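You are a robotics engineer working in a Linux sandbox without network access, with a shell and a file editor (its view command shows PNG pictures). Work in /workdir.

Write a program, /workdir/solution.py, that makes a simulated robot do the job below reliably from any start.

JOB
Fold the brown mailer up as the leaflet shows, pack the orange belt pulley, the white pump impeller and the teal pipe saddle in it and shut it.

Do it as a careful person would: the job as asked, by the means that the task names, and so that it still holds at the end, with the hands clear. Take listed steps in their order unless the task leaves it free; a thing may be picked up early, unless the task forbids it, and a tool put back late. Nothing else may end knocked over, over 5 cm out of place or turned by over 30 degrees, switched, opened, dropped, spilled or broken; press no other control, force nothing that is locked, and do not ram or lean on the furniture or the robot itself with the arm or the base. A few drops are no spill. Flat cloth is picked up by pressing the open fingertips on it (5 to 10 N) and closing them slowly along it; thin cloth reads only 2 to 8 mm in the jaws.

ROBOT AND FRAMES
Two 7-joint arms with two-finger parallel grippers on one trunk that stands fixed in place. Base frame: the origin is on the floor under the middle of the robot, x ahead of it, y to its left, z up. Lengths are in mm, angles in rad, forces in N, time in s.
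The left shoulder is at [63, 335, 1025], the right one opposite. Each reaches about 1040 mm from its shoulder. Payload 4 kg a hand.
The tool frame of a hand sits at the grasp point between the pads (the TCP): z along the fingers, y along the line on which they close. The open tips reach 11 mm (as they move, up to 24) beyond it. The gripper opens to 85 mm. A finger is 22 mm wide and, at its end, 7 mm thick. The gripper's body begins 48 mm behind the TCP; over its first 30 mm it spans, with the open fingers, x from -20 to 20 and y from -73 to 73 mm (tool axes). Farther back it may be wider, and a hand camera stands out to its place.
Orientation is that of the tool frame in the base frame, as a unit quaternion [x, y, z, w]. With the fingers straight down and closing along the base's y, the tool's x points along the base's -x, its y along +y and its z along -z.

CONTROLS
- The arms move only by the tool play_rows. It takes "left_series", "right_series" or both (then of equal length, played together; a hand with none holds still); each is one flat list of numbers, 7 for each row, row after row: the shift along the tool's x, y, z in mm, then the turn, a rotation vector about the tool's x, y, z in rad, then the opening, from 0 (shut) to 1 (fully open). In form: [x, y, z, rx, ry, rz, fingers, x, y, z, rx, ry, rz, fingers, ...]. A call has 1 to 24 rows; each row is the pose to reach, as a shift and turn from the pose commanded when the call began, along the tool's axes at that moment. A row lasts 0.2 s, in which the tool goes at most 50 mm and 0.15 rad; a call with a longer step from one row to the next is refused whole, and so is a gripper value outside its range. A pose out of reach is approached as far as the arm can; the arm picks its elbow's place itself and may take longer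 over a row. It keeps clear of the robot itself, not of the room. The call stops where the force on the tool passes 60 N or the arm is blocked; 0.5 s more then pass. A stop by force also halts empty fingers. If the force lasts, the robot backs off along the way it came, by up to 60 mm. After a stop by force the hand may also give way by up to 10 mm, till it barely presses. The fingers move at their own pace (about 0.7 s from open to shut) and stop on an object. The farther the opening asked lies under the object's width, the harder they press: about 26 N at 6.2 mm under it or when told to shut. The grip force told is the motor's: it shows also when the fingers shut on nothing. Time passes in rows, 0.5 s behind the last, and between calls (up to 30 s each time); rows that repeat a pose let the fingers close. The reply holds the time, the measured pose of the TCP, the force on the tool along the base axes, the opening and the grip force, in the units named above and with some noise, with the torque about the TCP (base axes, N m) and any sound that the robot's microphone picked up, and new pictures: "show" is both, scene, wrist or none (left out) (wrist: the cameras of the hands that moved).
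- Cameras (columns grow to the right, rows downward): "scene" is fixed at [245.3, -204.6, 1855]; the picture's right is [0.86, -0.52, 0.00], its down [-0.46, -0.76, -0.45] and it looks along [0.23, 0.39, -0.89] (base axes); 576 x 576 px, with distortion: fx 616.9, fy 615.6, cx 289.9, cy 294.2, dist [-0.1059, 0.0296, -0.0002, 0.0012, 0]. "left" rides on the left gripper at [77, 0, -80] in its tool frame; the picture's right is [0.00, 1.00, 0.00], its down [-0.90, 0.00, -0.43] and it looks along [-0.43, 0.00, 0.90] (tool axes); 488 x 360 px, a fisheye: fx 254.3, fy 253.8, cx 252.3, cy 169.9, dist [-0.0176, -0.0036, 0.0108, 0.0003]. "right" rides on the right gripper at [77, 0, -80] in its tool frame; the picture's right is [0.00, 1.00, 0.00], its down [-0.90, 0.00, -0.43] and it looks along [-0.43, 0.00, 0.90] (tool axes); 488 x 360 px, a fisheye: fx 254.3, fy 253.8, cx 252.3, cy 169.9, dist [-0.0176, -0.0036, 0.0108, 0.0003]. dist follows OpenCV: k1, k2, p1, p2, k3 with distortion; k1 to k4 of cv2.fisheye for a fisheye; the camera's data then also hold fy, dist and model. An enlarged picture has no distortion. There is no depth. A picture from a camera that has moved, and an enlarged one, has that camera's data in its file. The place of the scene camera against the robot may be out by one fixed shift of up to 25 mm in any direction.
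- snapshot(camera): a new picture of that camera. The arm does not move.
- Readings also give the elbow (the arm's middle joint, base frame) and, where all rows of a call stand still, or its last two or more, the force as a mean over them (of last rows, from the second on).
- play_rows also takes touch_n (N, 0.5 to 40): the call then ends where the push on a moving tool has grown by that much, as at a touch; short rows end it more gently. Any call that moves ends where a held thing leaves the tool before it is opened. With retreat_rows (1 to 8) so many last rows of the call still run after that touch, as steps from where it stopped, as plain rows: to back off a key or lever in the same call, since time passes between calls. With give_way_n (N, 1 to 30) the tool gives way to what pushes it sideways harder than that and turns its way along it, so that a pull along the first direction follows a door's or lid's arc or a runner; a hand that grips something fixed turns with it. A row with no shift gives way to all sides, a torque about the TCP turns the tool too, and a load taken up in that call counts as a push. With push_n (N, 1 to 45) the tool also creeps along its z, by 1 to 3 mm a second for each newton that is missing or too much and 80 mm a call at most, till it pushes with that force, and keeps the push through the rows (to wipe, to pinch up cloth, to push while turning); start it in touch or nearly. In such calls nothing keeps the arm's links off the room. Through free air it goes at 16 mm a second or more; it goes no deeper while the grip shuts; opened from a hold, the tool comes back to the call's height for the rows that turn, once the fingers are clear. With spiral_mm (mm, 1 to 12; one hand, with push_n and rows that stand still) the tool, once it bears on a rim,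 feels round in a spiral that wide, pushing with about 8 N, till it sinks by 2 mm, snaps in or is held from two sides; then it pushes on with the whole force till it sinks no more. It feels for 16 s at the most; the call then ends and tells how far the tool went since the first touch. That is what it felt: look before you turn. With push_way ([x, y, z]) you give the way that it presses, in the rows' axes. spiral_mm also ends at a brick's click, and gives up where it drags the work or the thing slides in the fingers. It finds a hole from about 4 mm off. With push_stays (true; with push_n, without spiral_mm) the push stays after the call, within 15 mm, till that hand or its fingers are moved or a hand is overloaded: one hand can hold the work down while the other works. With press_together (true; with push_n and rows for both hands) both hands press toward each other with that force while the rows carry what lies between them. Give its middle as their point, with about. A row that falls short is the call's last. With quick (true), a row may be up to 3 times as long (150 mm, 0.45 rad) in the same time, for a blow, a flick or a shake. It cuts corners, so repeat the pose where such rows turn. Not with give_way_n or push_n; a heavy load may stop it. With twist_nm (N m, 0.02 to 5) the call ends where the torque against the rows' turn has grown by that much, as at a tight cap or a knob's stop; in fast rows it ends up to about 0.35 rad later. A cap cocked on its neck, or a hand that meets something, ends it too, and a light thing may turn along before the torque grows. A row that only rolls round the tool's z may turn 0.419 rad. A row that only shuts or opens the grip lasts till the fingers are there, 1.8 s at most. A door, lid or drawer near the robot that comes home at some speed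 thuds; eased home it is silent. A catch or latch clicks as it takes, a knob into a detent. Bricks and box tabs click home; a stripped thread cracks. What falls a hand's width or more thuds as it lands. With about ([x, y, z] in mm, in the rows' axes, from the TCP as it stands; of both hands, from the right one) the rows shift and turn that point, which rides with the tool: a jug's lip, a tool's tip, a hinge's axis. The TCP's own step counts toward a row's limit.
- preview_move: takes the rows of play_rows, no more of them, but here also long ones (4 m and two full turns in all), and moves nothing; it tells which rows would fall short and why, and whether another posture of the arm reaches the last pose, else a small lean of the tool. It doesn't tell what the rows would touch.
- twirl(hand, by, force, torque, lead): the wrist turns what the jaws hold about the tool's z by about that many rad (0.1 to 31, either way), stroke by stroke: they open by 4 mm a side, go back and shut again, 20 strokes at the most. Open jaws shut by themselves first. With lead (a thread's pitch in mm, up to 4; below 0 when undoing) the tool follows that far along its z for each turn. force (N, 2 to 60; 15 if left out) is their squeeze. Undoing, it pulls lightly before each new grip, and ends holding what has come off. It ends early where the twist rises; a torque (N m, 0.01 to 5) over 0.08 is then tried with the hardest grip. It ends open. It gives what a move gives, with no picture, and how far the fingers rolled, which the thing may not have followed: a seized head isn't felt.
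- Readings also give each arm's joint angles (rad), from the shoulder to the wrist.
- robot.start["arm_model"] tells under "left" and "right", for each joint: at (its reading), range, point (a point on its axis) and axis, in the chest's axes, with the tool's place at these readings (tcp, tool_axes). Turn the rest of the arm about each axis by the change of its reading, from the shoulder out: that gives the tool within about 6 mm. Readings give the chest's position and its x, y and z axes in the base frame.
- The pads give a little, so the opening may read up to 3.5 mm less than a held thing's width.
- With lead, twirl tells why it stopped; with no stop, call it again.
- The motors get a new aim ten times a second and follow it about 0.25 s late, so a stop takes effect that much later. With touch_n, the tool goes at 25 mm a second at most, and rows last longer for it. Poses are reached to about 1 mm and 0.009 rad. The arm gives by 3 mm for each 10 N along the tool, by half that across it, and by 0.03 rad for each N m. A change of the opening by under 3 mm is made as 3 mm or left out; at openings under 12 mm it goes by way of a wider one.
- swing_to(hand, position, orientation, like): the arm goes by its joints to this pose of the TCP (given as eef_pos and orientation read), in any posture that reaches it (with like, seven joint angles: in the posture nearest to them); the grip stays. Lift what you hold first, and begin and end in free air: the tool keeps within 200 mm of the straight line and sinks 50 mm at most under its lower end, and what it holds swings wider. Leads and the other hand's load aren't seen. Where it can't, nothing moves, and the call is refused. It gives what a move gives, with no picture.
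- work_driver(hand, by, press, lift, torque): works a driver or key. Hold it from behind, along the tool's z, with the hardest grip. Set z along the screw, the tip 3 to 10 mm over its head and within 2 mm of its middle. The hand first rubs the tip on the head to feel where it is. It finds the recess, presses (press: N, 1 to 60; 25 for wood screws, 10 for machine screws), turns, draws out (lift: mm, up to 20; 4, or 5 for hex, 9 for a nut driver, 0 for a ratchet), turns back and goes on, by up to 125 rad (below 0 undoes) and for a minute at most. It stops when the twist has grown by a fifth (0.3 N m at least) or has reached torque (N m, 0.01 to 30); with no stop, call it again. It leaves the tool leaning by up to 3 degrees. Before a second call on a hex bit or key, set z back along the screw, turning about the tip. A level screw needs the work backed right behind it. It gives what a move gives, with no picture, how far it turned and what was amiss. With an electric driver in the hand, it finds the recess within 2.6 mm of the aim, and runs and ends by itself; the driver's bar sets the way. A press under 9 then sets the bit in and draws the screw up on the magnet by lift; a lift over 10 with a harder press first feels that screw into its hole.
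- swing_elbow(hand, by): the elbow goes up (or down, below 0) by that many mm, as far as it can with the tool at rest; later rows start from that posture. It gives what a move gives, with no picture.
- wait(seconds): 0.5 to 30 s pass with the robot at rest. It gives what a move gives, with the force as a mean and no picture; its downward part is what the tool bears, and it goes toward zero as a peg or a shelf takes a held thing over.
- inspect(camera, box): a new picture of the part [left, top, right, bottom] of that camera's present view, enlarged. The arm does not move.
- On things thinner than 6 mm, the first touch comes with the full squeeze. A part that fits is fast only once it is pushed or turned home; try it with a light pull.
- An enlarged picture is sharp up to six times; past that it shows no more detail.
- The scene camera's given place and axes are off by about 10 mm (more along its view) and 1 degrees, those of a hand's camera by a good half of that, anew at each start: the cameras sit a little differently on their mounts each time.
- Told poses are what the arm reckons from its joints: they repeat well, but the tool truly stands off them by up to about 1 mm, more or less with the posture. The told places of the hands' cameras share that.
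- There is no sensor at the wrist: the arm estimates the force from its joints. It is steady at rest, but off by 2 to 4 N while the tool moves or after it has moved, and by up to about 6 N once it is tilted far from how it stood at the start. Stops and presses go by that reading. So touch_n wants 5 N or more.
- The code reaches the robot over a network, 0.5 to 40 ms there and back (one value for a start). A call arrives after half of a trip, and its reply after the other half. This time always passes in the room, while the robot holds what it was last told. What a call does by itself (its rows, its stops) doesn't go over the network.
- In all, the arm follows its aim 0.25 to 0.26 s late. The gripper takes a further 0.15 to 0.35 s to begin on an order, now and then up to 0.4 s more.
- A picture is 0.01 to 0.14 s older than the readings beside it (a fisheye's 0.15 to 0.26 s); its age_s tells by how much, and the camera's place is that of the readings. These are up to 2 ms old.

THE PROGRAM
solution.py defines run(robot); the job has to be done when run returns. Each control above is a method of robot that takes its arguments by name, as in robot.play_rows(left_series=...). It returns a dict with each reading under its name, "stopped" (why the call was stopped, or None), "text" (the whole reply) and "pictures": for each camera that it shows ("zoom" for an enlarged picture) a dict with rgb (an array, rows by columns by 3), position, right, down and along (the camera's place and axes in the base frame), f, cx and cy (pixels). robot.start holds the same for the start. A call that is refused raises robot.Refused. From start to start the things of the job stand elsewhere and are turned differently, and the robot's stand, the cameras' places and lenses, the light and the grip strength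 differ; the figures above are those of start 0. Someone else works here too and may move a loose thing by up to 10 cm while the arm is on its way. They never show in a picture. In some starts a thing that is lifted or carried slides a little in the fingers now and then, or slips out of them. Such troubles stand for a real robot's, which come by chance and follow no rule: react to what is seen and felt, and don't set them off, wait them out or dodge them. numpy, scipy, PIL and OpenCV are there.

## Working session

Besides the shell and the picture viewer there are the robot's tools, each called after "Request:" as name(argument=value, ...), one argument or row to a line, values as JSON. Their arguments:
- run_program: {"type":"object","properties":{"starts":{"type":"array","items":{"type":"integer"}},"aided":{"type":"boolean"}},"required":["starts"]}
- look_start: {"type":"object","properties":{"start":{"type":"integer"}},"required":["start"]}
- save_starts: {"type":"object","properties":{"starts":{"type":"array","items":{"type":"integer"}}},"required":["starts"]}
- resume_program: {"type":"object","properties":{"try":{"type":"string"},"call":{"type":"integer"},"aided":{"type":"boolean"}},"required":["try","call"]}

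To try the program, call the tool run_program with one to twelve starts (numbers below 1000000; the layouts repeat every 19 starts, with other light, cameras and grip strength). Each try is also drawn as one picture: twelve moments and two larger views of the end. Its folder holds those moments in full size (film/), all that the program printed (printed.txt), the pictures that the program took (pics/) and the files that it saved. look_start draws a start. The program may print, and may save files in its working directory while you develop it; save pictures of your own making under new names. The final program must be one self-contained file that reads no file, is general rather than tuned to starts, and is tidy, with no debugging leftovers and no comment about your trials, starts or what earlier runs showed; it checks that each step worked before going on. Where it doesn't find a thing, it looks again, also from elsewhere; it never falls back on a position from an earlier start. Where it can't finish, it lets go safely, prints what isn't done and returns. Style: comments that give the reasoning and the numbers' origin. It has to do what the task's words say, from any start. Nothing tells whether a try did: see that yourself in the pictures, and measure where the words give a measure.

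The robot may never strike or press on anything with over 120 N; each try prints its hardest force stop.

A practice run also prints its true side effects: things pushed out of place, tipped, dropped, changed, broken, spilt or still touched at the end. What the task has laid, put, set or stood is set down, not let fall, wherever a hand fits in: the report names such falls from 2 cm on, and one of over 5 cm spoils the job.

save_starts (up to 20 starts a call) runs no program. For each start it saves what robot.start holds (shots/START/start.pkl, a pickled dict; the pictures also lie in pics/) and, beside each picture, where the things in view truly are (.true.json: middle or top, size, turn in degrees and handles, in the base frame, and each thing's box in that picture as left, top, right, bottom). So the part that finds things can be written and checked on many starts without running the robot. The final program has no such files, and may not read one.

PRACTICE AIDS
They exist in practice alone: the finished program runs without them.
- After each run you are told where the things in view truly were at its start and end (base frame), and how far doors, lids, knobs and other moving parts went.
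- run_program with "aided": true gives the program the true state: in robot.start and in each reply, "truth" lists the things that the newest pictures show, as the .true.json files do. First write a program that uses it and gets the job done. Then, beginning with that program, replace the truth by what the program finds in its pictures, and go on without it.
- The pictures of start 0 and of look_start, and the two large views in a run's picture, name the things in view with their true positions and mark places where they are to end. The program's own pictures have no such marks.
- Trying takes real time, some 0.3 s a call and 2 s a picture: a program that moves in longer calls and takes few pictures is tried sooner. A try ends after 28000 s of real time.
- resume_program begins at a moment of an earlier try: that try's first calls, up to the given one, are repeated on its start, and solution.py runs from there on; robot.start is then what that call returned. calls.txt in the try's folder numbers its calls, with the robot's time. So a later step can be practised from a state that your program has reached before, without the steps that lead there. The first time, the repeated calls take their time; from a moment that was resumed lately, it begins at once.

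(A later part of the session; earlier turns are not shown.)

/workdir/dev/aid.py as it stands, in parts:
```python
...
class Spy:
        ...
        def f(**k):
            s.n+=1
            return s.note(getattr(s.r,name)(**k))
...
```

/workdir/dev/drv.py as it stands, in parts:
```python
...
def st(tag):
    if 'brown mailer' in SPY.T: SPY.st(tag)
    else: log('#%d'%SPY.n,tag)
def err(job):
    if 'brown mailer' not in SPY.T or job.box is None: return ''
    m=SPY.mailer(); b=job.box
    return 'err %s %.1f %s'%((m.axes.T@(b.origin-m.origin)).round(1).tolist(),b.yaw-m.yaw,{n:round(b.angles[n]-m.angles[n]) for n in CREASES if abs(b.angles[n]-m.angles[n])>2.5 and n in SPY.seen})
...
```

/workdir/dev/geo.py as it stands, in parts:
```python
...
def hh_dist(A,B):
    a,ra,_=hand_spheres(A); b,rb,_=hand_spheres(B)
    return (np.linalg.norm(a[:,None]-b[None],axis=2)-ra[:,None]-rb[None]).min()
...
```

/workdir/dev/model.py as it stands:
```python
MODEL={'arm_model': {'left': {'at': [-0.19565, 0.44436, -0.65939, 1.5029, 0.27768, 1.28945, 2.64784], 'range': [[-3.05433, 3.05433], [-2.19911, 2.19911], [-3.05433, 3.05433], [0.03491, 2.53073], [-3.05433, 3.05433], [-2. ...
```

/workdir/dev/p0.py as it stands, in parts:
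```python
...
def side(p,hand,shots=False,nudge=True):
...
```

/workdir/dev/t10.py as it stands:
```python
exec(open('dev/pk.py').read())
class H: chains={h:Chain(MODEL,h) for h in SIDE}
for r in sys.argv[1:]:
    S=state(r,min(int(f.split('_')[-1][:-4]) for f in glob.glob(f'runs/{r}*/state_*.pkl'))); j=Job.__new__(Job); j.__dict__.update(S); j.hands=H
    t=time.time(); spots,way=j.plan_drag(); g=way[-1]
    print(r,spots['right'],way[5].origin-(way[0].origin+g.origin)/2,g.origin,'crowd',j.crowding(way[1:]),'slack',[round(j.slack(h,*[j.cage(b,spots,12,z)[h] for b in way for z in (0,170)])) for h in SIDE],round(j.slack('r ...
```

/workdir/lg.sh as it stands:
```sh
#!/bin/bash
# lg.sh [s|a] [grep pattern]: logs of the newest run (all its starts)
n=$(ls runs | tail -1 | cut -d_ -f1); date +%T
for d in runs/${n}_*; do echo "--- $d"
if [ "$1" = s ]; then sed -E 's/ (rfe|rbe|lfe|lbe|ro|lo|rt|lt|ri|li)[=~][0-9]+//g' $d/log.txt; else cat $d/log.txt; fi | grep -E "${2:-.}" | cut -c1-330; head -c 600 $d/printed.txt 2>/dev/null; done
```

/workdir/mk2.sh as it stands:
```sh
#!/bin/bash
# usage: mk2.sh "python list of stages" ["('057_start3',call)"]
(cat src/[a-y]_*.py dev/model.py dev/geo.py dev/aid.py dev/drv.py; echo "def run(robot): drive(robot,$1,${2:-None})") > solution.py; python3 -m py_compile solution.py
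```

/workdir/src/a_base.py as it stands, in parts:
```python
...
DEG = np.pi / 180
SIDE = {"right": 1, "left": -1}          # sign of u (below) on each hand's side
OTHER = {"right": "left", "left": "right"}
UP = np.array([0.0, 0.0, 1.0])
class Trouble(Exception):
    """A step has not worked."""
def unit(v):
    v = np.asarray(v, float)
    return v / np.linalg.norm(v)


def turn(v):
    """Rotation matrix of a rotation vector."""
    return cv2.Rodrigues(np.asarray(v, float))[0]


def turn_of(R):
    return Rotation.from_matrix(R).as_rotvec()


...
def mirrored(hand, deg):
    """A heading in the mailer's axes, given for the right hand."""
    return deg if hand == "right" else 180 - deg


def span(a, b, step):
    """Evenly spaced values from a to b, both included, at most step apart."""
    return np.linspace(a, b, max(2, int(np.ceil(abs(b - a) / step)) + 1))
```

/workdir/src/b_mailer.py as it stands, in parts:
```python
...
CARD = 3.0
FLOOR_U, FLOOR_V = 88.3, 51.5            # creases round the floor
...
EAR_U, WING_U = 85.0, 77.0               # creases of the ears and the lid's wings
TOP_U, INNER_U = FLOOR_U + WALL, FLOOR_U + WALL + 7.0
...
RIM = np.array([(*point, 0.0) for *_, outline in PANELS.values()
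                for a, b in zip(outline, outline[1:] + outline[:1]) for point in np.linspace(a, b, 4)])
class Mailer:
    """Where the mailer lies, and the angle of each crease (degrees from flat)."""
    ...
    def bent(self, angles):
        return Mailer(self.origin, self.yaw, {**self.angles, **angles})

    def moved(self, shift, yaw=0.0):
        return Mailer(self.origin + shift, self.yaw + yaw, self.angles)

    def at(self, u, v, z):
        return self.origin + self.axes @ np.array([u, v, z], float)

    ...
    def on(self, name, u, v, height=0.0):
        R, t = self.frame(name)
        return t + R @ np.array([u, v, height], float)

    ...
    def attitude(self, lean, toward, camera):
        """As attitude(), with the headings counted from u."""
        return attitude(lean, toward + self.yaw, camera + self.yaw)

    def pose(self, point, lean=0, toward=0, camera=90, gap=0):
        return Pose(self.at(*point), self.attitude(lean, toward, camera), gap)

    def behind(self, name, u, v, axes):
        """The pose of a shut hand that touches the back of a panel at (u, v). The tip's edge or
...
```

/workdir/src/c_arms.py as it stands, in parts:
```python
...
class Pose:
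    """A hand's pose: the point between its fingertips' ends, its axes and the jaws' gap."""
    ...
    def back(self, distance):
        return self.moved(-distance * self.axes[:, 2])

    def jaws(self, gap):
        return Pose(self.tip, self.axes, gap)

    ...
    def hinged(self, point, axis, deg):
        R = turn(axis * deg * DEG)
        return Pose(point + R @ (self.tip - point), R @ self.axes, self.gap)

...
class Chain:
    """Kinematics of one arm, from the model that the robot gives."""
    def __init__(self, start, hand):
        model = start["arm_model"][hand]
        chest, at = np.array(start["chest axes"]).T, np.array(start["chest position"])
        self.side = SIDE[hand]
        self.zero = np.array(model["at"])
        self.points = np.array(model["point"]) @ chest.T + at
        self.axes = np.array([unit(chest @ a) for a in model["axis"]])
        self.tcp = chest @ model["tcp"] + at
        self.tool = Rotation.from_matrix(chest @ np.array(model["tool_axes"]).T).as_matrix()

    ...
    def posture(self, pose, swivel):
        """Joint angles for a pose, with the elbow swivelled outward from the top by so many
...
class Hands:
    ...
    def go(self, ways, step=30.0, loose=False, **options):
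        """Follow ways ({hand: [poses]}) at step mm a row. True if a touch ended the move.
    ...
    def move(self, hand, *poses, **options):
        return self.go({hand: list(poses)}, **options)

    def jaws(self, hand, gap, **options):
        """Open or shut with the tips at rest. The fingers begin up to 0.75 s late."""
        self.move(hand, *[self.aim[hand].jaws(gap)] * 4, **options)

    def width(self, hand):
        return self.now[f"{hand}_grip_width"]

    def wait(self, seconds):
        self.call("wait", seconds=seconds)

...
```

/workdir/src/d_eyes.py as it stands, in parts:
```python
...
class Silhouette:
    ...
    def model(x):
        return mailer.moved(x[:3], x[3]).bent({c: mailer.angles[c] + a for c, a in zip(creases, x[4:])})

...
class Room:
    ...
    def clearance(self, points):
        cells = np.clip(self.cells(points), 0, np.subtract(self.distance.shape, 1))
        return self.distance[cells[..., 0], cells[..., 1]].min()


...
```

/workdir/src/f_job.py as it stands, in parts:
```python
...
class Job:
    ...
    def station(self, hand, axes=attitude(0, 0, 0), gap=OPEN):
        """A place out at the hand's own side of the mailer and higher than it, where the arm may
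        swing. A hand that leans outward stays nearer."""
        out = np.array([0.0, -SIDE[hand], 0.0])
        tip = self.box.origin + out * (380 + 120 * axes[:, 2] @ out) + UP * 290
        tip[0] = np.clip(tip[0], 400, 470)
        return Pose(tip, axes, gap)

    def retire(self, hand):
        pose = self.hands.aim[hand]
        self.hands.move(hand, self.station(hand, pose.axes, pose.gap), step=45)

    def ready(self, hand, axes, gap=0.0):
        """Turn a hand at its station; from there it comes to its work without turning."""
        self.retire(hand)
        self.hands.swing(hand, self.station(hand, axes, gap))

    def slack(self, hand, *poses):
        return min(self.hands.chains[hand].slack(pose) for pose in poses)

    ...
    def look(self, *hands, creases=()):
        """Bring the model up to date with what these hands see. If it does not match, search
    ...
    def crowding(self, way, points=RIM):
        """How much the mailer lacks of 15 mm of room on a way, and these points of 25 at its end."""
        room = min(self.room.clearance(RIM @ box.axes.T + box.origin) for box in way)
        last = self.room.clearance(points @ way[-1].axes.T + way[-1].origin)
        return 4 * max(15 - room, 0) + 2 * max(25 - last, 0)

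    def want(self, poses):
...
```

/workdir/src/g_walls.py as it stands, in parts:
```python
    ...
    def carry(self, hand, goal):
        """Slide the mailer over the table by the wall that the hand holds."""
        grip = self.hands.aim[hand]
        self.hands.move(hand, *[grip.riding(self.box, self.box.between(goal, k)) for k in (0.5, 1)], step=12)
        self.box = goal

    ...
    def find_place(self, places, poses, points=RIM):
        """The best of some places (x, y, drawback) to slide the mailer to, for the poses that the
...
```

Request:
resume_program(
  try="058_start29",
  call=41,
  aided=true,
)

```text
start 29: the program ran to its end; ended at 222 s after 49 calls; force stops 0; side effects: parcel front is still touched; picture: runs/059_start29/film.png
truly, at the start (base frame, mm): brown mailer middle [385.0, 143.0, 741.0], turned -36.0 degrees; orange belt pulley middle [521.0, -115.0, 752.0], turned -172.0 degrees; brown mailer inside top [388.0, 147.0, 743.0], turned -36.0 degrees; white pump impeller middle [530.0, -185.0, 752.0], turned -172.0 degrees; teal pipe saddle middle [539.0, -254.0, 752.0], turned -172.0 degrees; brown mailer lid middle [486.0, 280.0, 741.0], turned to -0.0 degrees (shut 90.0, open 0.0); brown mailer back wall middle [436.0, 212.0, 741.0], turned to -0.0 degrees (shut 90.0, open 0.0); brown mailer right lid wing middle [568.0, 218.0, 741.0], turned to 0.0 degrees (shut 90.0, open 0.0); brown mailer right back ear middle [522.0, 147.0, 741.0], turned to 0.0 degrees (shut 90.0, open 0.0); brown mailer tuck flap middle [534.0, 344.0, 741.0], turned to -0.0 degrees (shut 90.0, open 0.0); brown mailer left lid wing middle [404.0, 340.0, 741.0], turned to 0.0 degrees (shut 90.0, open 0.0); brown mailer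 left back ear middle [349.0, 275.0, 741.0], turned to 0.0 degrees (shut 90.0, open 0.0); brown mailer right outer wall middle [484.0, 70.0, 741.0], turned to -0.0 degrees (shut 90.0, open 0.0); brown mailer right wall top middle [514.0, 48.0, 741.0], turned to -0.0 degrees (shut 90.0, open 0.0); brown mailer left outer wall middle [287.0, 216.0, 741.0], turned to -0.0 degrees (shut 90.0, open 0.0); grey order tray middle [530.0, -185.0, 744.0], turned -172.0 degrees
truly, at the end (base frame, mm): brown mailer middle [311.0, 162.0, 742.0], turned -91.0 degrees; orange belt pulley middle [521.0, -115.0, 752.0], turned -172.0 degrees; brown mailer inside top [315.0, 162.0, 743.0], turned -91.0 degrees; white pump impeller middle [530.0, -185.0, 752.0], turned -172.0 degrees; teal pipe saddle middle [539.0, -254.0, 752.0], turned -172.0 degrees; brown mailer front wall middle [260.0, 163.0, 776.0], turned to 90.1 degrees (shut 90.0, open 0.0); brown mailer right front ear middle [258.0, 55.0, 775.0], turned to 0.0 degrees (shut 90.0, open 0.0); brown mailer right outer wall middle [309.0, 40.0, 742.0], turned to 0.7 degrees (shut 90.0, open 0.0); brown mailer back wall middle [377.0, 161.0, 773.0], turned to 65.8 degrees (shut 90.0, open 0.0); brown mailer right back ear middle [374.0, 53.0, 771.0], turned to 0.2 degrees (shut 90.0, open 0.0); brown mailer right wall top middle [308.0, 2.0, 743.0], turned to -0.0 degrees (shut 90.0, open 0.0); brown mailer left front ear middle [262.0, 271.0, 775.0], turned to 0.0 degrees (shut 90.0, open 0.0); brown mailer lid middle [412.0, 160.0, 849.0], turned to 0.2 degrees (shut 90.0, open 0.0); brown mailer right lid wing middle [409.0, 58.0, 848.0], turned to 0.3 degrees (shut 90.0, open 0.0); brown mailer right inner wall middle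 [307.0, -34.0, 743.0], turned to -0.0 degrees (shut 90.0, open 0.0); brown mailer left outer wall middle [314.0, 284.0, 742.0], turned to 0.5 degrees (shut 90.0, open 0.0)
truly, parts that move: brown mailer lid turns from 90 (shut) to 0 (open) degrees: -0 at the start, -0 to 4.3 on the way, 0.2 at the end; brown mailer back wall turns from 90 (shut) to 0 (open) degrees: -0 at the start, -0 to 137.2 on the way, 65.8 at the end; brown mailer right lid wing turns from 90 (shut) to 0 (open) degrees: 0 at the start, 0 to 0.3 on the way, 0.3 at the end; brown mailer right back ear turns from 90 (shut) to 0 (open) degrees: 0 at the start, -0.7 to 0.4 on the way, 0.2 at the end; brown mailer tuck flap turns from 90 (shut) to 0 (open) degrees: -0 at the start, -0 to 0.6 on the way, 0.6 at the end; brown mailer left lid wing turns from 90 (shut) to 0 (open) degrees: 0 at the start, 0 to 0.3 on the way, 0.3 at the end; brown mailer left back ear turns from 90 (shut) to 0 (open) degrees: 0 at the start, 0 to 0.2 on the way, 0.1 at the end; brown mailer right outer wall turns from 90 (shut) to 0 (open) degrees: -0 at the start, -1.5 to 1.1 on the way, 0.7 at the end
```

```bash
cd /workdir && ./lg.sh a
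```

```text
04:54:11
--- runs/059_start29
#67 == bring_to_edge 34s err [0.5, -0.4, -0.0] 0.3 {} |  | [314, 165, 742] -88 0 | R[145,116,170] f[-2,0,1] g0 L[-126,126,170] f[-1,0,0] g0 | hh130 q0.06l4 el1266
#79 == raise_front_wall 21s err [0.7, -0.2, -0.0] 0.7 {'front': -4} | front=63 | [319, 163, 742] -87 0 | R[31,-70,38] f[-2,3,6] g3 L[-151,57,170] f[-1,0,0] g0 | hh59 q0.24l4 el1268
#85 walk | front=-19 back=137 | [406, 163, 777] -92 138 | R[31,59,107] f[3,2,9] g3 L[-41,151,4] f[-5,-2,15] g0 | hh51 q0.42r6 el1108
#87 back | front=33 back=83 | [362, 164, 795] -92 84 | R[31,13,142] f[-4,3,2] g3 L[-41,195,4] f[-5,-2,15] g0 | hh51 q0.42r6 el1108
#90 == fold_back_wall 39s err [-0.3, 4.0, -0.0] 1.0 {'back': 4} | front=90 back=66 | [311, 162, 742] -91 1 | R[31,-51,42] f[-2,1,4] g3 L[-252,242,130] f[0,-1,-1] g0 | hh219 q0.58r6 el1150
```

```bash
cd /workdir && cat > dev/load.py <<'E'
import glob
exec(compile(''.join(open(f).read() for f in sorted(glob.glob('src/[a-y]_*.py'))+['dev/model.py','dev/geo.py']),'src','exec'))
import pickle,json,time,sys
np.set_printoptions(precision=1, suppress=True, linewidth=200)
E
python3 - <<'E'
def sub(f,a,b,n=1):
    s=open(f).read(); assert a in s,(f,a); open(f,'w').write(s.replace(a,b,n))
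sub('src/f_job.py','''        """How much the mailer lacks of 15 mm of room on a way, and these points of 25 at its end."""
        room = min(self.room.clearance(RIM @ box.axes.T + box.origin) for box in way)
        last = self.room.clearance(points @ way[-1].axes.T + way[-1].origin)
        return 4 * max(15 - room, 0) + 2 * max(25 - last, 0)
''','''        """How much points of the mailer lack of 15 mm of room on a way, and of 25 at its end."""
        room = [self.room.clearance(points @ box.axes.T + box.origin) for box in way]
        return 4 * max(15 - min(room), 0) + 2 * max(25 - room[-1], 0)
''')
sub('src/f_job.py','''    def slack(self''','''    def peek(self, hand, axes, gap=0.0, creases=(), distance=215):
        """Come in with the hand turned for its work, and stop short of the mailer for a look."""
        self.ready(hand, axes, gap)
        self.hands.move(hand, Pose(self.box.at(0, 10, 45), axes, gap).back(distance), step=45)
        self.look(hand, creases=creases)

    def slack(self''')
E
cat > src/h_sides.py <<'E'

    # ---- the ears and the sides
    # One hand holds the front wall upright, and the mailer with it; the other folds at its own side.

    def make_room_for_sides(self):
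        swept = np.vstack([RIM[np.abs(RIM[:, 1]) < 55],
                           [(s * u, v, 0) for s in (1, -1) for u, v in ((270, 15), (270, -15), (100, 170))]])

        def poses(box):
            return {hand: [box.pose((s * 60, 0, 25), 12, -90), box.pose((s * 262, 0, 12), 55, mirrored(hand, 0))]
                    for hand, s in SIDE.items()}

        self.carry("right", self.find_place(
            [(x, y, 0.1 * abs(x - 450) + 0.03 * abs(y - 160))
             for x in range(405, 500, 15) for y in range(60, 340, 10)], poses, swept))

    @staticmethod
    def upright_grip(box, hand):
        """Slanted outward, to leave the middle to the other hand. Both cameras are on the left,
        far from the wrists' stops."""
        u, aslant = (32, 28) if hand == "right" else (-50, 22)
        return box.pose((u, -FLOOR_V, 38), aslant, mirrored(hand, 0), 180)

    def hand_over(self, hand):
        """The front wall would spring back, so the other hand lets go only when this one holds."""
        hands, other = self.hands, OTHER[hand]
        grip = self.upright_grip(self.box, hand).jaws(32)
        self.ready(hand, grip.axes, grip.gap)
        hands.move(hand, grip.back(110), step=45)
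        hands.move(hand, grip, step=15)
        hands.jaws(hand, 0)
        if not 1.5 < hands.width(hand) < 7:
            raise Trouble("the front wall is not in the jaws")
        self.let_go(other)

    def let_go(self, hand, gap=30):
        self.hands.jaws(hand, gap, loose=True)
        self.hands.move(hand, self.hands.aim[hand].back(110), loose=True)
        self.retire(hand)

    def fold_ears(self, hand):
        """Each ear is pushed round to 160 degrees and springs back to about 92."""
        hands, s = self.hands, SIDE[hand]
        self.peek(hand, self.box.attitude(55, mirrored(hand, 0), 90), creases=["back", "lid"])
        st('peek '+err(self))
        axes, aside = hands.aim[hand].axes, self.box.axes @ [s * 48, 0, 15]
        for wall, v in (("front", -FLOOR_V - 14), ("back", FLOOR_V + 14)):
            name = f"{hand} {wall} ear"

            def pushed(angle):
                return self.box.bent({name: angle}).behind(name, s * (EAR_U + 38), v, axes)

            hands.move(hand, pushed(-20).moved(aside), step=40)
            hands.move(hand, *map(pushed, span(-20, 160, 10)), step=10)
            st(name)
            hands.wait(4)
            hands.move(hand, *map(pushed, span(160, 65, 10)), pushed(65).moved(aside), step=10)
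            self.box = self.box.bent({name: 92, "back": 78} if wall == "back" else {name: 92})

    def nudge_back_wall(self, hand):
        """Friction holds a crease anywhere within 7 degrees of its rest. The back wall is set to the
        upper end, or its ear would prop up the side wall's top."""
        hands, s = self.hands, SIDE[hand]
        axes = self.box.attitude(55, mirrored(hand, 22), 90)

        def pushed(angle):
            return self.box.bent({"back": angle}).behind("back", s * 66, FLOOR_V + 50, axes)

        aside = self.box.axes @ [s * 90, 10, 0]
        hands.move(hand, pushed(55).moved(aside), pushed(55), step=25)
        hands.move(hand, *map(pushed, span(55, 95, 8)), step=6)
        st('nudged')
        hands.wait(2)
        hands.move(hand, *map(pushed, span(95, 70, 8)), step=4)
        hands.move(hand, pushed(70).moved(aside), step=25)
        self.box = self.box.bent({"back": 83})

    def fold_side(self, hand):
        hands, s, holder = self.hands, SIDE[hand], OTHER[hand]
        outer, top, inner = (f"{hand} {name}" for name in ("outer", "top", "inner"))

        def axes(lean):
            """Leaning outward, or else 12 degrees to the front to clear the lid."""
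            forward = turn(self.box.axes[:, 0] * np.interp(lean, [0, 55], [12, 0]) * DEG)
            return forward @ self.box.attitude(lean, mirrored(hand, 0), -90)

        def finger(u, z, lean, gap=0.0):
            """The outer finger's end at (u, z)."""
            inward = self.box.axes @ [-s * np.cos(lean * DEG), 0, np.sin(lean * DEG)]
            return Pose(self.box.at(s * u, 0, z) + inward * gap / 2, axes(lean), gap)

        def curling(a, b, c, r, lean):
            return self.box.bent({outer: a, top: b, inner: c}).behind(inner, s * (INNER_U + r), 0, axes(lean))

        def raising(angle, r, gap, lean):
            point = self.box.bent({outer: angle}).on(outer, s * (FLOOR_U + r), 0, -2.7) - self.box.origin
            return finger(s * point @ self.box.axes[:, 0], point[2], lean, gap)

        self.peek(hand, axes(55), creases=["back", "lid"])
        st('peek '+err(self))
        box, grip = self.box, hands.aim[holder]

        def rolled(angle):
            return grip.hinged(box.at(-s * FLOOR_U, 0, CARD / 2), -s * box.axes[:, 1], angle)

        # The holder rolls the mailer a little, so that a finger gets under the side.
        hands.go({hand: [finger(275, 110, 55), finger(262, 12, 55)], holder: [grip, rolled(12)]}, step=35)
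        hands.move(hand, finger(212, 12, 55), step=15)
        hands.go({hand: [finger(210, 35, 55), curling(20, 12, 10, 50, 55)],
                  holder: [rolled(6), grip.moved(-UP)]}, step=8)
        # An open finger would be folded in by the stiff new creases, so the shut tip breaks them first.
        curl = [(35, 15, 12, 49, 55), (50, 19, 15, 48, 55), (70, 24, 19, 46, 55), (90, 30, 24, 45, 55),
                (90, 50, 40, 44, 40), (90, 65, 52, 44, 25), (90, 80, 62, 44, 15)]
        hands.move(hand, *[curling(*stage) for stage in curl], step=11)
        st('curled')
        hands.wait(3)
        hands.move(hand, *[curling(*stage) for stage in (curl[-2], curl[-3], (75, 40, 35, 44, 55))],
                   finger(130, 125, 55), finger(185, 125, 55), raising(28, 120, 64, 55), step=17)
        st('away')
        # The outer finger stands the wall up; the inner one comes down on the flap and draws it in.
        hands.move(hand, *[raising(*stage) for stage in (
            (30, 80, 70, 55), (35, 52, 70, 55), (50, 50, 70, 55), (65, 50, 70, 55), (75, 48, 70, 50),
            (85, 48, 70, 50), (91, 48, 70, 50), (91, 44, 64, 25), (91, 38, 56, 0))], step=8, loose=True)
        st('l0')
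        hands.move(hand, *[finger(91, z, 0, gap) for gap, z in (
            (50, 33), (44, 28), (44, 28), (36, 26), (30, 25), (30, 25), (26, 24), (22, 23), (18, 22),
            (18, 22), (14, 22), (14, 22), (14, 22))], finger(90, 22, 0, 10), step=6, loose=True)
        hands.jaws(hand, 0, loose=True)
        st('shut')
        hands.jaws(hand, 30, loose=True)
        hands.move(hand, hands.aim[hand].back(80), loose=True)
        # A push on the wall's top sends the tab home.
        clicks = hands.clicks
        above = Pose(box.at(s * 84, -5, 100), axes(0))
        hands.move(hand, above, above, above, above.moved(-22 * UP), loose=True)
        hands.move(hand, *[above.moved(-38 * UP)] * 2, step=3, loose=True)
        st('pressed')
        hands.move(hand, above.moved(30 * UP), loose=True)
        self.box = box.bent({outer: 90, top: 92, inner: 88, "back": 89})
        if hands.clicks == clicks:
            raise Trouble(f"the {hand} side wall's tab did not click")
E
./mk2.sh "['make_room_for_sides',('fold_ears','left'),('hand_over','left'),('fold_ears','right'),('nudge_back_wall','right'),('fold_side','right'),('hand_over','right'),('fold_side','left')]" "('059_start29',90)"; python3 dev/t10.py 058_start28 058_start29 058_start34 057_start19 057_start27 057_start36 057_start37
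```

```text
058_start28 (143.6, -65.5) [ 0. 40.  0.] [359.8 280.  740.2] crowd 0 slack [130, 65] 225 97 [ 156.9  158.7 1066.3] 0.4
058_start29 (143.6, -65.5) [0. 0. 0.] [310.1 180.  740. ] crowd 0 slack [152, 4] 149 62 [ 107.2   58.7 1066.1] 0.4
058_start34 (143.6, -65.5) [0. 0. 0.] [408.8 160.  739.9] crowd 0 slack [188, 181] 154 161 [ 206.    38.7 1066. ] 0.4
057_start19 (143.6, -65.5) [30.  0.  0.] [410.  280.  735.7] crowd 87.08 slack [62, 134] 213 146 [ 207.1  158.7 1061.8] 0.4
057_start27 (143.6, -65.5) [0. 0. 0.] [309.5 160.  736.4] crowd 0 slack [134, 44] 129 67 [ 106.6   38.7 1062.6] 0.4
057_start36 (123.5, 124.5) [0. 0. 0.] [309.2 160.  742. ] crowd 0 slack [166, 112] 130 68 [ 106.4   38.7 1068.1] 0.4
057_start37 (123.5, 124.5) [0. 0. 0.] [360.6 160.  738.8] crowd 0 slack [132, 120] 139 115 [ 157.7   38.7 1064.9] 0.4
```

Request:
resume_program(
  try="059_start29",
  call=49,
  aided=true,
)

```text
start 29: the program ran to its end; ended at 131 s after 10 calls; force stops 0; side effects: none; picture: runs/060_start29/film.png
truly, at the start (base frame, mm): brown mailer middle [385.0, 143.0, 741.0], turned -36.0 degrees; orange belt pulley middle [521.0, -115.0, 752.0], turned -172.0 degrees; brown mailer inside top [388.0, 147.0, 743.0], turned -36.0 degrees; white pump impeller middle [530.0, -185.0, 752.0], turned -172.0 degrees; teal pipe saddle middle [539.0, -254.0, 752.0], turned -172.0 degrees; brown mailer lid middle [486.0, 280.0, 741.0], turned to -0.0 degrees (shut 90.0, open 0.0); brown mailer back wall middle [436.0, 212.0, 741.0], turned to -0.0 degrees (shut 90.0, open 0.0); brown mailer right lid wing middle [568.0, 218.0, 741.0], turned to 0.0 degrees (shut 90.0, open 0.0); brown mailer right back ear middle [522.0, 147.0,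 741.0], turned to 0.0 degrees (shut 90.0, open 0.0); brown mailer tuck flap middle [534.0, 344.0, 741.0], turned to -0.0 degrees (shut 90.0, open 0.0); brown mailer left lid wing middle [404.0, 340.0, 741.0], turned to 0.0 degrees (shut 90.0, open 0.0); brown mailer left back ear middle [349.0, 275.0, 741.0], turned to 0.0 degrees (shut 90.0, open 0.0); brown mailer right outer wall middle [484.0, 70.0, 741.0], turned to -0.0 degrees (shut 90.0, open 0.0); brown mailer right wall top middle [514.0, 48.0, 741.0], turned to -0.0 degrees (shut 90.0, open 0.0); brown mailer left outer wall middle [287.0, 216.0, 741.0], turned to -0.0 degrees (shut 90.0, open 0.0); grey order tray middle [530.0, -185.0, 744.0], turned -172.0 degrees
truly, at the end (base frame, mm): brown mailer middle [385.0, 143.0, 741.0], turned -36.0 degrees; orange belt pulley middle [521.0, -115.0, 752.0], turned -172.0 degrees; brown mailer inside top [388.0, 147.0, 743.0], turned -36.0 degrees; white pump impeller middle [530.0, -185.0, 752.0], turned -172.0 degrees; teal pipe saddle middle [539.0, -254.0, 752.0], turned -172.0 degrees; brown mailer right inner wall middle [543.0, 27.0, 742.0], turned to -0.0 degrees (shut 90.0, open 0.0); brown mailer right wall top middle [514.0, 48.0, 742.0], turned to -0.0 degrees (shut 90.0, open 0.0); grey order tray middle [530.0, -185.0, 744.0], turned -172.0 degrees; brown mailer right outer wall middle [484.0, 70.0, 742.0], turned to 0.0 degrees (shut 90.0, open 0.0); brown mailer right front ear middle [422.0, 12.0, 742.0], turned to 0.0 degrees (shut 90.0, open 0.0); blue cloth middle [614.0, 565.0, 763.0], its own corners [[537.0, 589.0, 741.0], [544.0, 476.0, 747.0], [691.0, 599.0, 741.0], [598.0, 627.0, 758.0]], 21% lying open; brown mailer right back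 ear middle [522.0, 147.0, 742.0], turned to 0.0 degrees (shut 90.0, open 0.0); brown mailer left lid wing middle [404.0, 340.0, 741.0], turned to 0.0 degrees (shut 90.0, open 0.0); brown mailer tuck flap middle [534.0, 344.0, 741.0], turned to -0.0 degrees (shut 90.0, open 0.0); leaflet middle [885.0, -2.0, 873.0], turned -80.0 degrees; brown mailer lid middle [486.0, 280.0, 741.0], turned to -0.0 degrees (shut 90.0, open 0.0)
truly, parts that move: brown mailer lid turns from 90 (shut) to 0 (open) degrees: -0 at the start, -0 to -0 on the way, -0 at the end; brown mailer back wall turns from 90 (shut) to 0 (open) degrees: -0 at the start, -0 to -0 on the way, 0 at the end; brown mailer right lid wing turns from 90 (shut) to 0 (open) degrees: 0 at the start, 0 to 0 on the way, 0 at the end; brown mailer right back ear turns from 90 (shut) to 0 (open) degrees: 0 at the start, 0 to 0 on the way, 0 at the end; brown mailer tuck flap turns from 90 (shut) to 0 (open) degrees: -0 at the start, -0 to -0 on the way, -0 at the end; brown mailer left lid wing turns from 90 (shut) to 0 (open) degrees: 0 at the start, 0 to 0 on the way, 0 at the end; brown mailer left back ear turns from 90 (shut) to 0 (open) degrees: 0 at the start, 0 to 0 on the way, 0 at the end; brown mailer right outer wall turns from 90 (shut) to 0 (open) degrees: -0 at the start, -0 to -0 on the way, 0 at the end
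```

```bash
cd /workdir && ./lg.sh a; tail -3 runs/059*/calls.txt | cut -c1-100; head -3 runs/059*/calls.txt | cut -c1-100
```

```text
04:56:02
--- runs/060_start29
#91 == make_room_for_sides 1s err [7.3, 100.5, -0.0] -54.0 {'back': 70} |  | [385, 143, 741] -36 0 | R[289,-17,157] f[0,2,0] g0 L[-155,78,171] f[1,0,0] g0 | hh231 q0.31l4 el1261
#100 FAILED |  | [385, 143, 741] -36 0 | R[289,-17,158] f[1,2,1] g0 L[-131,308,220] f[-1,-1,0] g0 | hh398 q0.19l6 el1261
Trouble('the mailer does not look as it should') drive:1219 fold_ears:985 peek:700 look:726
88 214.6 s play_rows
89 219.9 s play_rows
90 221.9 s play_rows
1 10.2 s swing_to
2 10.9 s play_rows
3 18.7 s swing_to
```

Request:
resume_program(
  try="059_start29",
  call=90,
  aided=true,
)

```text
start 29: the program ran to its end; ended at 372 s after 58 calls; force stops 0; side effects: parcel front is still touched; parcel right inner is still touched; picture: runs/061_start29/film.png
truly, at the start (base frame, mm): brown mailer middle [385.0, 143.0, 741.0], turned -36.0 degrees; orange belt pulley middle [521.0, -115.0, 752.0], turned -172.0 degrees; brown mailer inside top [388.0, 147.0, 743.0], turned -36.0 degrees; white pump impeller middle [530.0, -185.0, 752.0], turned -172.0 degrees; teal pipe saddle middle [539.0, -254.0, 752.0], turned -172.0 degrees; brown mailer lid middle [486.0, 280.0, 741.0], turned to -0.0 degrees (shut 90.0, open 0.0); brown mailer back wall middle [436.0, 212.0, 741.0], turned to -0.0 degrees (shut 90.0, open 0.0); brown mailer right lid wing middle [568.0, 218.0, 741.0], turned to 0.0 degrees (shut 90.0, open 0.0); brown mailer right back ear middle [522.0, 147.0, 741.0], turned to 0.0 degrees (shut 90.0, open 0.0); brown mailer tuck flap middle [534.0, 344.0, 741.0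], turned to -0.0 degrees (shut 90.0, open 0.0); brown mailer left lid wing middle [404.0, 340.0, 741.0], turned to 0.0 degrees (shut 90.0, open 0.0); brown mailer left back ear middle [349.0, 275.0, 741.0], turned to 0.0 degrees (shut 90.0, open 0.0); brown mailer right outer wall middle [484.0, 70.0, 741.0], turned to -0.0 degrees (shut 90.0, open 0.0); brown mailer right wall top middle [514.0, 48.0, 741.0], turned to -0.0 degrees (shut 90.0, open 0.0); brown mailer left outer wall middle [287.0, 216.0, 741.0], turned to -0.0 degrees (shut 90.0, open 0.0); grey order tray middle [530.0, -185.0, 744.0], turned -172.0 degrees
truly, at the end (base frame, mm): brown mailer middle [445.0, 221.0, 741.0], turned -90.0 degrees; orange belt pulley middle [521.0, -115.0, 752.0], turned -172.0 degrees; brown mailer inside top [449.0, 221.0, 743.0], turned -90.0 degrees; white pump impeller middle [530.0, -185.0, 752.0], turned -172.0 degrees; teal pipe saddle middle [539.0, -254.0, 752.0], turned -172.0 degrees; brown mailer right inner wall middle [445.0, 162.0, 789.0], turned to 60.5 degrees (shut 90.0, open 0.0); brown mailer right wall top middle [445.0, 134.0, 811.0], turned to 73.6 degrees (shut 90.0, open 0.0); brown mailer left front ear middle [417.0, 306.0, 774.0], turned to 90.8 degrees (shut 90.0, open 0.0); brown mailer right outer wall middle [445.0, 132.0, 776.0], turned to 88.0 degrees (shut 90.0, open 0.0); brown mailer right front ear middle [416.0, 136.0, 774.0], turned to 89.3 degrees (shut 90.0, open 0.0); brown mailer right back ear middle [482.0, 136.0, 778.0], turned to 88.9 degrees (shut 90.0, open 0.0); brown mailer front wall middle [394.0, 221.0, 775.0], turned to 89.7 degrees (shut 90.0, open 0.0); brown mailer back wall middle [504.0, 221.0, 775.0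], turned to 77.5 degrees (shut 90.0, open 0.0); brown mailer left back ear middle [482.0, 306.0, 778.0], turned to 91.2 degrees (shut 90.0, open 0.0); brown mailer left outer wall middle [446.0, 344.0, 742.0], turned to 0.5 degrees (shut 90.0, open 0.0); brown mailer right lid wing middle [522.0, 119.0, 856.0], turned to 0.4 degrees (shut 90.0, open 0.0)
truly, parts that move: brown mailer lid turns from 90 (shut) to 0 (open) degrees: -0 at the start, -0.1 to 4.3 on the way, -0.1 at the end; brown mailer back wall turns from 90 (shut) to 0 (open) degrees: -0 at the start, -0 to 137.2 on the way, 77.5 at the end; brown mailer right lid wing turns from 90 (shut) to 0 (open) degrees: 0 at the start, 0 to 0.4 on the way, 0.4 at the end; brown mailer right back ear turns from 90 (shut) to 0 (open) degrees: 0 at the start, -0.7 to 158 on the way, 88.9 at the end; brown mailer tuck flap turns from 90 (shut) to 0 (open) degrees: -0 at the start, -0 to 0.6 on the way, 0.6 at the end; brown mailer left lid wing turns from 90 (shut) to 0 (open) degrees: 0 at the start, 0 to 0.3 on the way, 0.2 at the end; brown mailer left back ear turns from 90 (shut) to 0 (open) degrees: 0 at the start, 0 to 157.9 on the way, 91.2 at the end; brown mailer right outer wall turns from 90 (shut) to 0 (open) degrees: -0 at the start, -1.5 to 88.7 on the way, 88 at the end
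```

```bash
cd /workdir; ./lg.sh a
```

```text
04:59:44
--- runs/061_start29
#91 == make_room_for_sides 3s err [0.9, 5.0, -0.0] 1.0 {'back': 4} | front=90 back=66 | [445, 221, 742] -91 0 | R[31,-51,42] f[-3,1,1] g3 L[-191,109,130] f[0,-1,-1] g0 | hh200 q0.66r4 el1180
#97 peek err [-1.0, 0.9, -0.0] 0.9 {} | front=91 back=67 | [445, 220, 742] -91 0 | R[30,-51,42] f[-2,3,3] g3 L[-176,13,169] f[-1,-2,-1] g0 | hh140 q0.19l6 el1179
#100 left front ear | front=91 back=68 lfe=158 | [444, 220, 742] -91 0 | R[30,-51,42] f[-2,0,1] g3 L[-51,-24,12] f[-1,-1,-1] g0 | hh69 q0.62l4 el1179
#105 left back ear | front=90 back=67 lfe=91 lbe=157 | [445, 220, 742] -92 0 | R[32,-51,42] f[-3,2,2] g3 L[-49,32,23] f[-3,-4,0] g0 | hh70 q0.62l4 el1177
#107 == fold_ears left 33s err [-1.0, 1.9, -0.0] 0.9 {'back': 12} | front=90 back=66 lfe=91 lbe=91 | [444, 220, 742] -91 0 | R[31,-51,42] f[-3,1,2] g3 L[-155,36,38] f[-2,-2,-1] g0 | hh87 q0.78l4 el1180
#116 == hand_over left 16s err [0.0, -0.1, -0.0] -0.1 {'back': 9} | front=89 back=69 lfe=91 lbe=91 | [446, 221, 742] -90 0 | R[349,0,291] f[-1,1,2] g30 L[-51,-52,38] f[0,-1,1] g3 | hh5 q0.19l6 el1180
#122 peek err [0.6, 1.1, -0.0] -0.2 {} | front=89 back=69 lfe=91 lbe=91 | [446, 221, 742] -90 0 | R[176,10,169] f[-2,2,0] g0 L[-51,-52,38] f[-1,-1,0] g3 | hh224 q0.34l4 el1293
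#125 right front ear | front=89 back=69 rfe=154 lfe=91 lbe=91 | [445, 221, 742] -91 0 | R[54,-22,12] f[-1,2,1] g0 L[-50,-52,38] f[-2,-2,1] g3 | hh98 q0.31r4 el1075
#130 right back ear | front=89 back=66 rfe=89 rbe=158 lfe=91 lbe=91 | [447, 222, 742] -90 1 | R[51,33,21] f[-2,1,0] g0 L[-50,-52,38] f[-2,-1,2] g3 | hh98 q0.34l4 el1076
#132 == fold_ears right 33s err [0.6, 1.1, -0.0] -0.2 {'right front ear': 3} | front=89 back~66 rfe=89 rbe=92 lfe=91 lbe=91 | [446, 221, 742] -90 0 | R[156,37,36] f[-4,2,1] g0 L[-51,-52,38] f[-1,0,2] g3 | hh115 q0.34l4 el1137
#134 nudged | front=89 back=91 rfe=89 rbe=92 lfe=91 lbe=91 | [445, 221, 742] -90 0 | R[63,63,54] f[-3,2,0] g0 L[-51,-51,37] f[0,0,1] g3 | hh143 q0.34l4 el1147
#137 == nudge_back_wall right 10s err [0.6, 1.1, -0.0] -0.2 {'back': 4} | front=89 back=79 rfe~89 rbe=92 lfe=91 lbe=91 | [446, 221, 742] -90 0 | R[158,90,43] f[-4,2,2] g0 L[-51,-52,38] f[0,0,1] g3 | hh143 q0.34l4 el1158
#143 peek err [0.4, 0.3, -0.0] -0.2 {'right front ear': 3} | front=89 back=78 rfe=89 rbe~92 lfe=91 lbe=91 | [446, 221, 742] -90 0 | R[177,10,168] f[-4,1,0] g0 L[-51,-52,38] f[0,0,3] g3 | hh226 q0.26r7 el1314
   #148 right hand out of reach, approached as far as the arm can: row 2 (row 2: joint 7 at its end (1 is at the shoulder); short by 6.0 mm and 0.07 rad)
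#148 FAILED | front=90 back=78 rfe=89 rbe=89 ro=88 rt=74 ri=60 lfe=91 lbe=91 | [445, 221, 741] -90 0 | R[44,5,46] f[-1,2,3] g0 L[-51,-51,37] f[1,0,2] g3 | hh73 q-0.01r7 el1137
Trouble('right hand out of reach, approached as far as the arm can: row 2 (row 2: joint 7 at its end (1 is at the shoulder); short by 6.0 mm and 0.07 rad)') drive:1219 fold_side:1055 move:346 go:341
```

```bash
cd /workdir && cat > dev/t11.py <<'E'
exec(open('dev/load.py').read())
C={h:Chain(MODEL,h) for h in SIDE}
np.set_printoptions(precision=2)
for hand,s in SIDE.items():
  for y in (160,290):
    b=Mailer([445,y,740],-90)
    ax=lambda lean:turn(b.axes[:,0]*np.interp(lean,[0,55],[12,0])*DEG)@b.attitude(lean,mirrored(hand,0),-90)
    for lean,p in ((55,(262,0,12)),(55,(47,0,109)),(15,(45,0,40)),(0,(84,0,24))):
        P=Pose(b.at(s*p[0],*p[1:]),ax(lean)); out=[]
        for sw in (-30,0,25,50,75):
            q=C[hand].posture(P,sw); el=forward(C[hand],q)[2][3]; out.append('%d:z%.0f q3%5.2f q5%5.2f q6%5.2f q7%5.2f'%(sw,el[2],q[2],q[4],q[5],q[6]))
        print(hand[0],y,lean,' | '.join(out))
b=Mailer([445,160,740],-90)
R=b.pose((31,-51.5,42),15,0,180)
for u,l in ((-50,22),(-50,30),(-55,28)):
  L=b.pose((u,-51.5,38),l,180,180,32)
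  print(u,l,[round(hh_dist(R,L.back(k))) for k in (110,70,30,0)],[round(hh_dist(R.jaws(30).back(k),L.jaws(0))) for k in (0,50,110)])
R=b.pose((32,-51.5,38),28,0,180,32)
print([round(hh_dist(R.back(k),L.jaws(0))) for k in (0,50,110)],[round(hh_dist(R.jaws(0),L.back(k))) for k in (0,50,110)])
E
python3 dev/t11.py; grep -n "play_rows" runs/061*/calls.txt | head -0
```

```text
r 160 55 -30:z1213 q3 0.58 q5-1.58 q6 1.47 q7-1.66 | 0:z1256 q3-0.00 q5-1.39 q6 0.98 q7-1.71 | 25:z1231 q3-0.49 q5-1.12 q6 0.58 q7-1.89 | 50:z1156 q3-0.90 q5-0.28 q6 0.30 q7-2.65 | 75:z1045 q3-1.24 q5 0.93 q6 0.45 q7 2.51
r 160 55 -30:z1284 q3 0.69 q5-1.82 q6 1.32 q7-2.19 | 0:z1327 q3-0.00 q5-1.67 q6 0.85 q7-2.10 | 25:z1302 q3-0.59 q5-1.51 q6 0.44 q7-2.09 | 50:z1228 q3-1.05 q5-0.43 q6 0.07 q7-3.01 | 75:z1117 q3-1.40 q5 1.47 q6 0.38 q7 1.53
r 160 15 -30:z1295 q3 0.71 q5-1.03 q6 0.70 q7-3.13 | 0:z1333 q3-0.00 q5-0.16 q6 0.44 q7 2.47 | 25:z1311 q3-0.60 q5 0.75 q6 0.55 q7 1.73 | 50:z1245 q3-1.08 q5 1.23 q6 0.86 q7 1.42 | 75:z1146 q3-1.46 q5 1.51 q6 1.21 q7 1.33
r 160 0 -30:z1281 q3 0.68 q5-0.56 q6 0.71 q7 2.68 | 0:z1318 q3-0.00 q5 0.28 q6 0.65 q7 2.02 | 25:z1297 q3-0.58 q5 0.86 q6 0.84 q7 1.58 | 50:z1233 q3-1.05 q5 1.24 q6 1.15 q7 1.37 | 75:z1138 q3-1.44 q5 1.52 q6 1.49 q7 1.30
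r 290 55 -30:z1213 q3 0.58 q5-1.84 q6 1.42 q7-1.84 | 0:z1255 q3-0.00 q5-1.70 q6 0.93 q7-1.74 | 25:z1230 q3-0.49 q5-1.59 q6 0.53 q7-1.69 | 50:z1156 q3-0.91 q5-1.26 q6 0.12 q7-1.88 | 75:z1046 q3-1.24 q5 1.50 q6 0.31 q7 1.79
r 290 55 -30:z1263 q3 0.66 q5-1.93 q6 1.14 q7-2.45 | 0:z1302 q3-0.00 q5-1.73 q6 0.71 q7-2.31 | 25:z1279 q3-0.56 q5-1.54 q6 0.34 q7-2.26 | 50:z1211 q3-1.01 q5 0.71 q6 0.06 q7 2.00 | 75:z1110 q3-1.39 q5 1.59 q6 0.41 q7 1.35
r 290 15 -30:z1245 q3 0.63 q5-0.78 q6 0.81 q7 2.68 | 0:z1275 q3-0.00 q5-0.04 q6 0.67 q7 2.22 | 25:z1259 q3-0.53 q5 0.61 q6 0.75 q7 1.79 | 50:z1207 q3-0.99 q5 1.10 q6 0.97 q7 1.55 | 75:z1129 q3-1.40 q5 1.47 q6 1.25 q7 1.46
r 290 0 -30:z1221 q3 0.60 q5-0.42 q6 0.98 q7 2.35 | 0:z1249 q3-0.00 q5 0.22 q6 0.95 q7 1.98 | 25:z1235 q3-0.50 q5 0.72 q6 1.06 q7 1.70 | 50:z1188 q3-0.97 q5 1.14 q6 1.27 q7 1.54 | 75:z1118 q3-1.38 q5 1.51 q6 1.52 q7 1.48
l 160 55 -30:z1182 q3 0.56 q5-1.01 q6 1.65 q7-1.67 | 0:z1218 q3-0.00 q5-0.66 q6 1.34 q7-1.95 | 25:z1197 q3-0.47 q5-0.29 q6 1.18 q7-2.27 | 50:z1135 q3-0.90 q5 0.13 q6 1.15 q7-2.64 | 75:z1042 q3-1.27 q5 0.52 q6 1.26 q7-2.98
l 160 55 -30:z1287 q3 0.70 q5-1.24 q6 1.58 q7-1.77 | 0:z1330 q3-0.00 q5-1.00 q6 1.14 q7-1.98 | 25:z1305 q3-0.60 q5-0.66 q6 0.84 q7-2.31 | 50:z1230 q3-1.06 q5-0.10 q6 0.68 q7-2.86 | 75:z1118 q3-1.41 q5 0.52 q6 0.77 q7 2.81
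l 160 15 -30:z1343 q3 0.86 q5-1.33 q6 0.79 q7-2.02 | 0:z1387 q3-0.00 q5-0.83 q6 0.33 q7-2.47 | 25:z1361 q3-0.75 q5 0.73 q6 0.30 q7 2.29 | 50:z1284 q3-1.22 q5 1.27 q6 0.67 q7 1.79 | 75:z1169 q3-1.55 q5 1.43 q6 1.09 q7 1.67
l 160 0 -30:z1341 q3 0.85 q5-1.27 q6 0.49 q7-2.19 | 0:z1384 q3-0.00 q5 0.35 q6 0.17 q7 2.52 | 25:z1359 q3-0.74 q5 1.29 q6 0.52 q7 1.62 | 50:z1281 q3-1.21 q5 1.46 q6 0.94 q7 1.50 | 75:z1165 q3-1.54 q5 1.54 q6 1.37 q7 1.46
l 290 55 -30:z1134 q3 0.54 q5-0.92 q6 1.84 q7-1.80 | 0:z1162 q3-0.00 q5-0.53 q6 1.63 q7-2.03 | 25:z1147 q3-0.45 q5-0.18 q6 1.54 q7-2.28 | 50:z1100 q3-0.88 q5 0.17 q6 1.54 q7-2.53 | 75:z1030 q3-1.28 q5 0.52 q6 1.63 q7-2.78
l 290 55 -30:z1269 q3 0.67 q5-1.04 q6 1.68 q7-1.74 | 0:z1309 q3-0.00 q5-0.76 q6 1.33 q7-2.02 | 25:z1286 q3-0.56 q5-0.42 q6 1.11 q7-2.36 | 50:z1216 q3-1.02 q5-0.00 q6 1.03 q7-2.78 | 75:z1112 q3-1.39 q5 0.42 q6 1.11 q7 3.08
l 290 15 -30:z1341 q3 0.85 q5-1.22 q6 0.88 q7-1.74 | 0:z1385 q3-0.00 q5-0.73 q6 0.45 q7-2.21 | 25:z1359 q3-0.74 q5 0.40 q6 0.37 q7 2.97 | 50:z1282 q3-1.21 q5 1.07 q6 0.67 q7 2.32 | 75:z1168 q3-1.55 q5 1.30 q6 1.06 q7 2.11
l 290 0 -30:z1343 q3 0.86 q5-1.36 q6 0.56 q7-1.70 | 0:z1387 q3-0.00 q5-0.19 q6 0.13 q7-2.83 | 25:z1361 q3-0.75 q5 1.28 q6 0.43 q7 2.01 | 50:z1283 q3-1.22 q5 1.46 q6 0.85 q7 1.87 | 75:z1167 q3-1.55 q5 1.54 q6 1.29 q7 1.83
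-50 22 [51, 43, 31, 7] [7, 24, 74]
-50 30 [66, 59, 49, 26] [27, 45, 91]
-55 28 [67, 60, 49, 26] [27, 44, 90]
[58, 85, 131] [58, 89, 98]
```

```bash
cd /workdir && cat >> dev/geo.py <<'E'
def swivel_of(c,q):
    P=forward(c,np.array(q))[2]; sh,el,wr=P[1],P[3],P[5]; line=unit(wr-sh); up=unit(UP-line*line[2]); e=el-sh; e=e-line*(e@line)
    return c.side*np.arctan2(line@np.cross(up,e),up@e)/DEG
def follow(c,q,poses):
    """min-norm IK along poses; returns joint history"""
    q=np.array(q,float); out=[]
    for P in poses:
        while True:
            R,t,pts,axs=np.eye(3),np.zeros(3),[],[]
            for point,axis,angle in zip(c.points,c.axes,q-c.zero):
                pts.append(R@point+t); axs.append(R@axis); R=R@turn(axis*angle); t=pts[-1]-R@point
            tcp=R@c.tcp+t; e=np.r_[(P.tcp-tcp)/1000,turn_of(P.axes@(R@c.tool).T)]
            if np.abs(e).max()<2e-3: break
            J=np.vstack([np.cross(axs,(tcp-np.array(pts))/1000).T,np.array(axs).T]); e*=min(1,0.012/np.linalg.norm(e[:3]),0.04/(np.linalg.norm(e[3:])+1e-9))
            q=q+J.T@np.linalg.solve(J@J.T+1e-5*np.eye(6),e); out.append(q.copy())
            if len(out)>5000: return np.array(out)
    return np.array(out)
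E
cat > dev/t12.py <<'E'
exec(open('dev/load.py').read())
C={h:Chain(MODEL,h) for h in SIDE}; LIM=np.array(MODEL['arm_model']['left']['range'])
np.set_printoptions(precision=2)
j=Job.__new__(Job)
def report(hand,path,sws):
    out=[]
    for sw in sws:
        Q=follow(C[hand],C[hand].posture(path[0],sw),path); mg=np.minimum(Q-LIM[:,0],LIM[:,1]-Q).min(0); mg[3]=9
        S=[swivel_of(C[hand],q) for q in Q[::10]]; el=min(forward(C[hand],q)[2][3][2] for q in Q[::10])
        out.append('%d: %.2f(q%d) sw%d..%d el%d'%(sw,mg.min(),mg.argmin()+1,min(S),max(S),el))
    return ' | '.join(out)
if __name__=='__main__':
 for hand,s in SIDE.items():
  for y in (120,160,221,300):
    b=j.box=Mailer([450,y,740],-90)
    ax=lambda lean:turn(b.axes[:,0]*np.interp(lean,[0,55],[12,0])*DEG)@b.attitude(lean,mirrored(hand,0),-90)
    path=[j.station(hand,ax(55),0)]+[Pose(b.at(s*p[0],*p[1:]),ax(l)) for l,p in ((55,(176,10,168)),(55,(262,0,12)),(55,(200,0,56)),(55,(47,0,109)),(15,(45,0,40)),(55,(47,0,109)),(55,(180,0,125)),(55,(112,0,58)),(50,(69,0,76)),(0,(62,0,40)),(0,(84,0,24)),(0,(84,0,130)))]; path.append(j.station(hand,ax(0),0))
    print(hand[0],y,report(hand,path,(25,60,75,90,105) if s>0 else (25,0,-20,-40,-60)))
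E
python3 dev/t12.py
```

```text
r 120 25: -0.65(q7) sw-21..46 el1191 | 60: -0.13(q7) sw-4..60 el1106 | 75: 0.16(q7) sw2..75 el1062 | 90: 0.32(q7) sw14..90 el999 | 105: 0.36(q2) sw60..105 el918
r 160 25: -0.70(q7) sw-23..47 el1180 | 60: -0.05(q7) sw-3..60 el1105 | 75: 0.30(q7) sw4..75 el1066 | 90: 0.53(q7) sw19..90 el1005 | 105: 0.36(q2) sw64..105 el920
r 221 25: -0.79(q7) sw-25..51 el1159 | 60: 0.11(q7) sw-1..60 el1105 | 75: 0.53(q7) sw8..75 el1075 | 90: 0.59(q2) sw32..90 el1015 | 105: 0.33(q6) sw69..105 el921
r 300 25: -0.92(q7) sw-28..55 el1134 | 60: 0.37(q7) sw3..60 el1111 | 75: 0.76(q6) sw18..75 el1099 | 90: 0.51(q6) sw53..90 el1030 | 105: 0.24(q6) sw75..105 el915
l 120 25: -0.31(q7) sw-7..34 el1201 | 0: -0.07(q7) sw-15..7 el1233 | -20: 0.08(q6) sw-25..-13 el1214 | -40: -0.13(q6) sw-49..-33 el1162 | -60: -0.36(q6) sw-83..-58 el1090
l 160 25: -0.22(q7) sw-6..32 el1194 | 0: 0.03(q7) sw-13..7 el1222 | -20: 0.02(q6) sw-23..-13 el1206 | -40: -0.18(q6) sw-46..-34 el1157 | -60: -0.39(q6) sw-82..-57 el1088
l 221 25: -0.07(q7) sw-5..29 el1177 | 0: 0.06(q6) sw-15..5 el1201 | -20: -0.08(q6) sw-23..-13 el1187 | -40: -0.25(q6) sw-43..-34 el1145 | -60: -0.44(q6) sw-80..-57 el1082
l 300 25: -0.04(q6) sw-2..26 el1144 | 0: -0.13(q6) sw-15..3 el1162 | -20: -0.23(q6) sw-26..-14 el1151 | -40: -0.36(q6) sw-41..-35 el1117 | -60: -0.50(q6) sw-80..-58 el1063
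```

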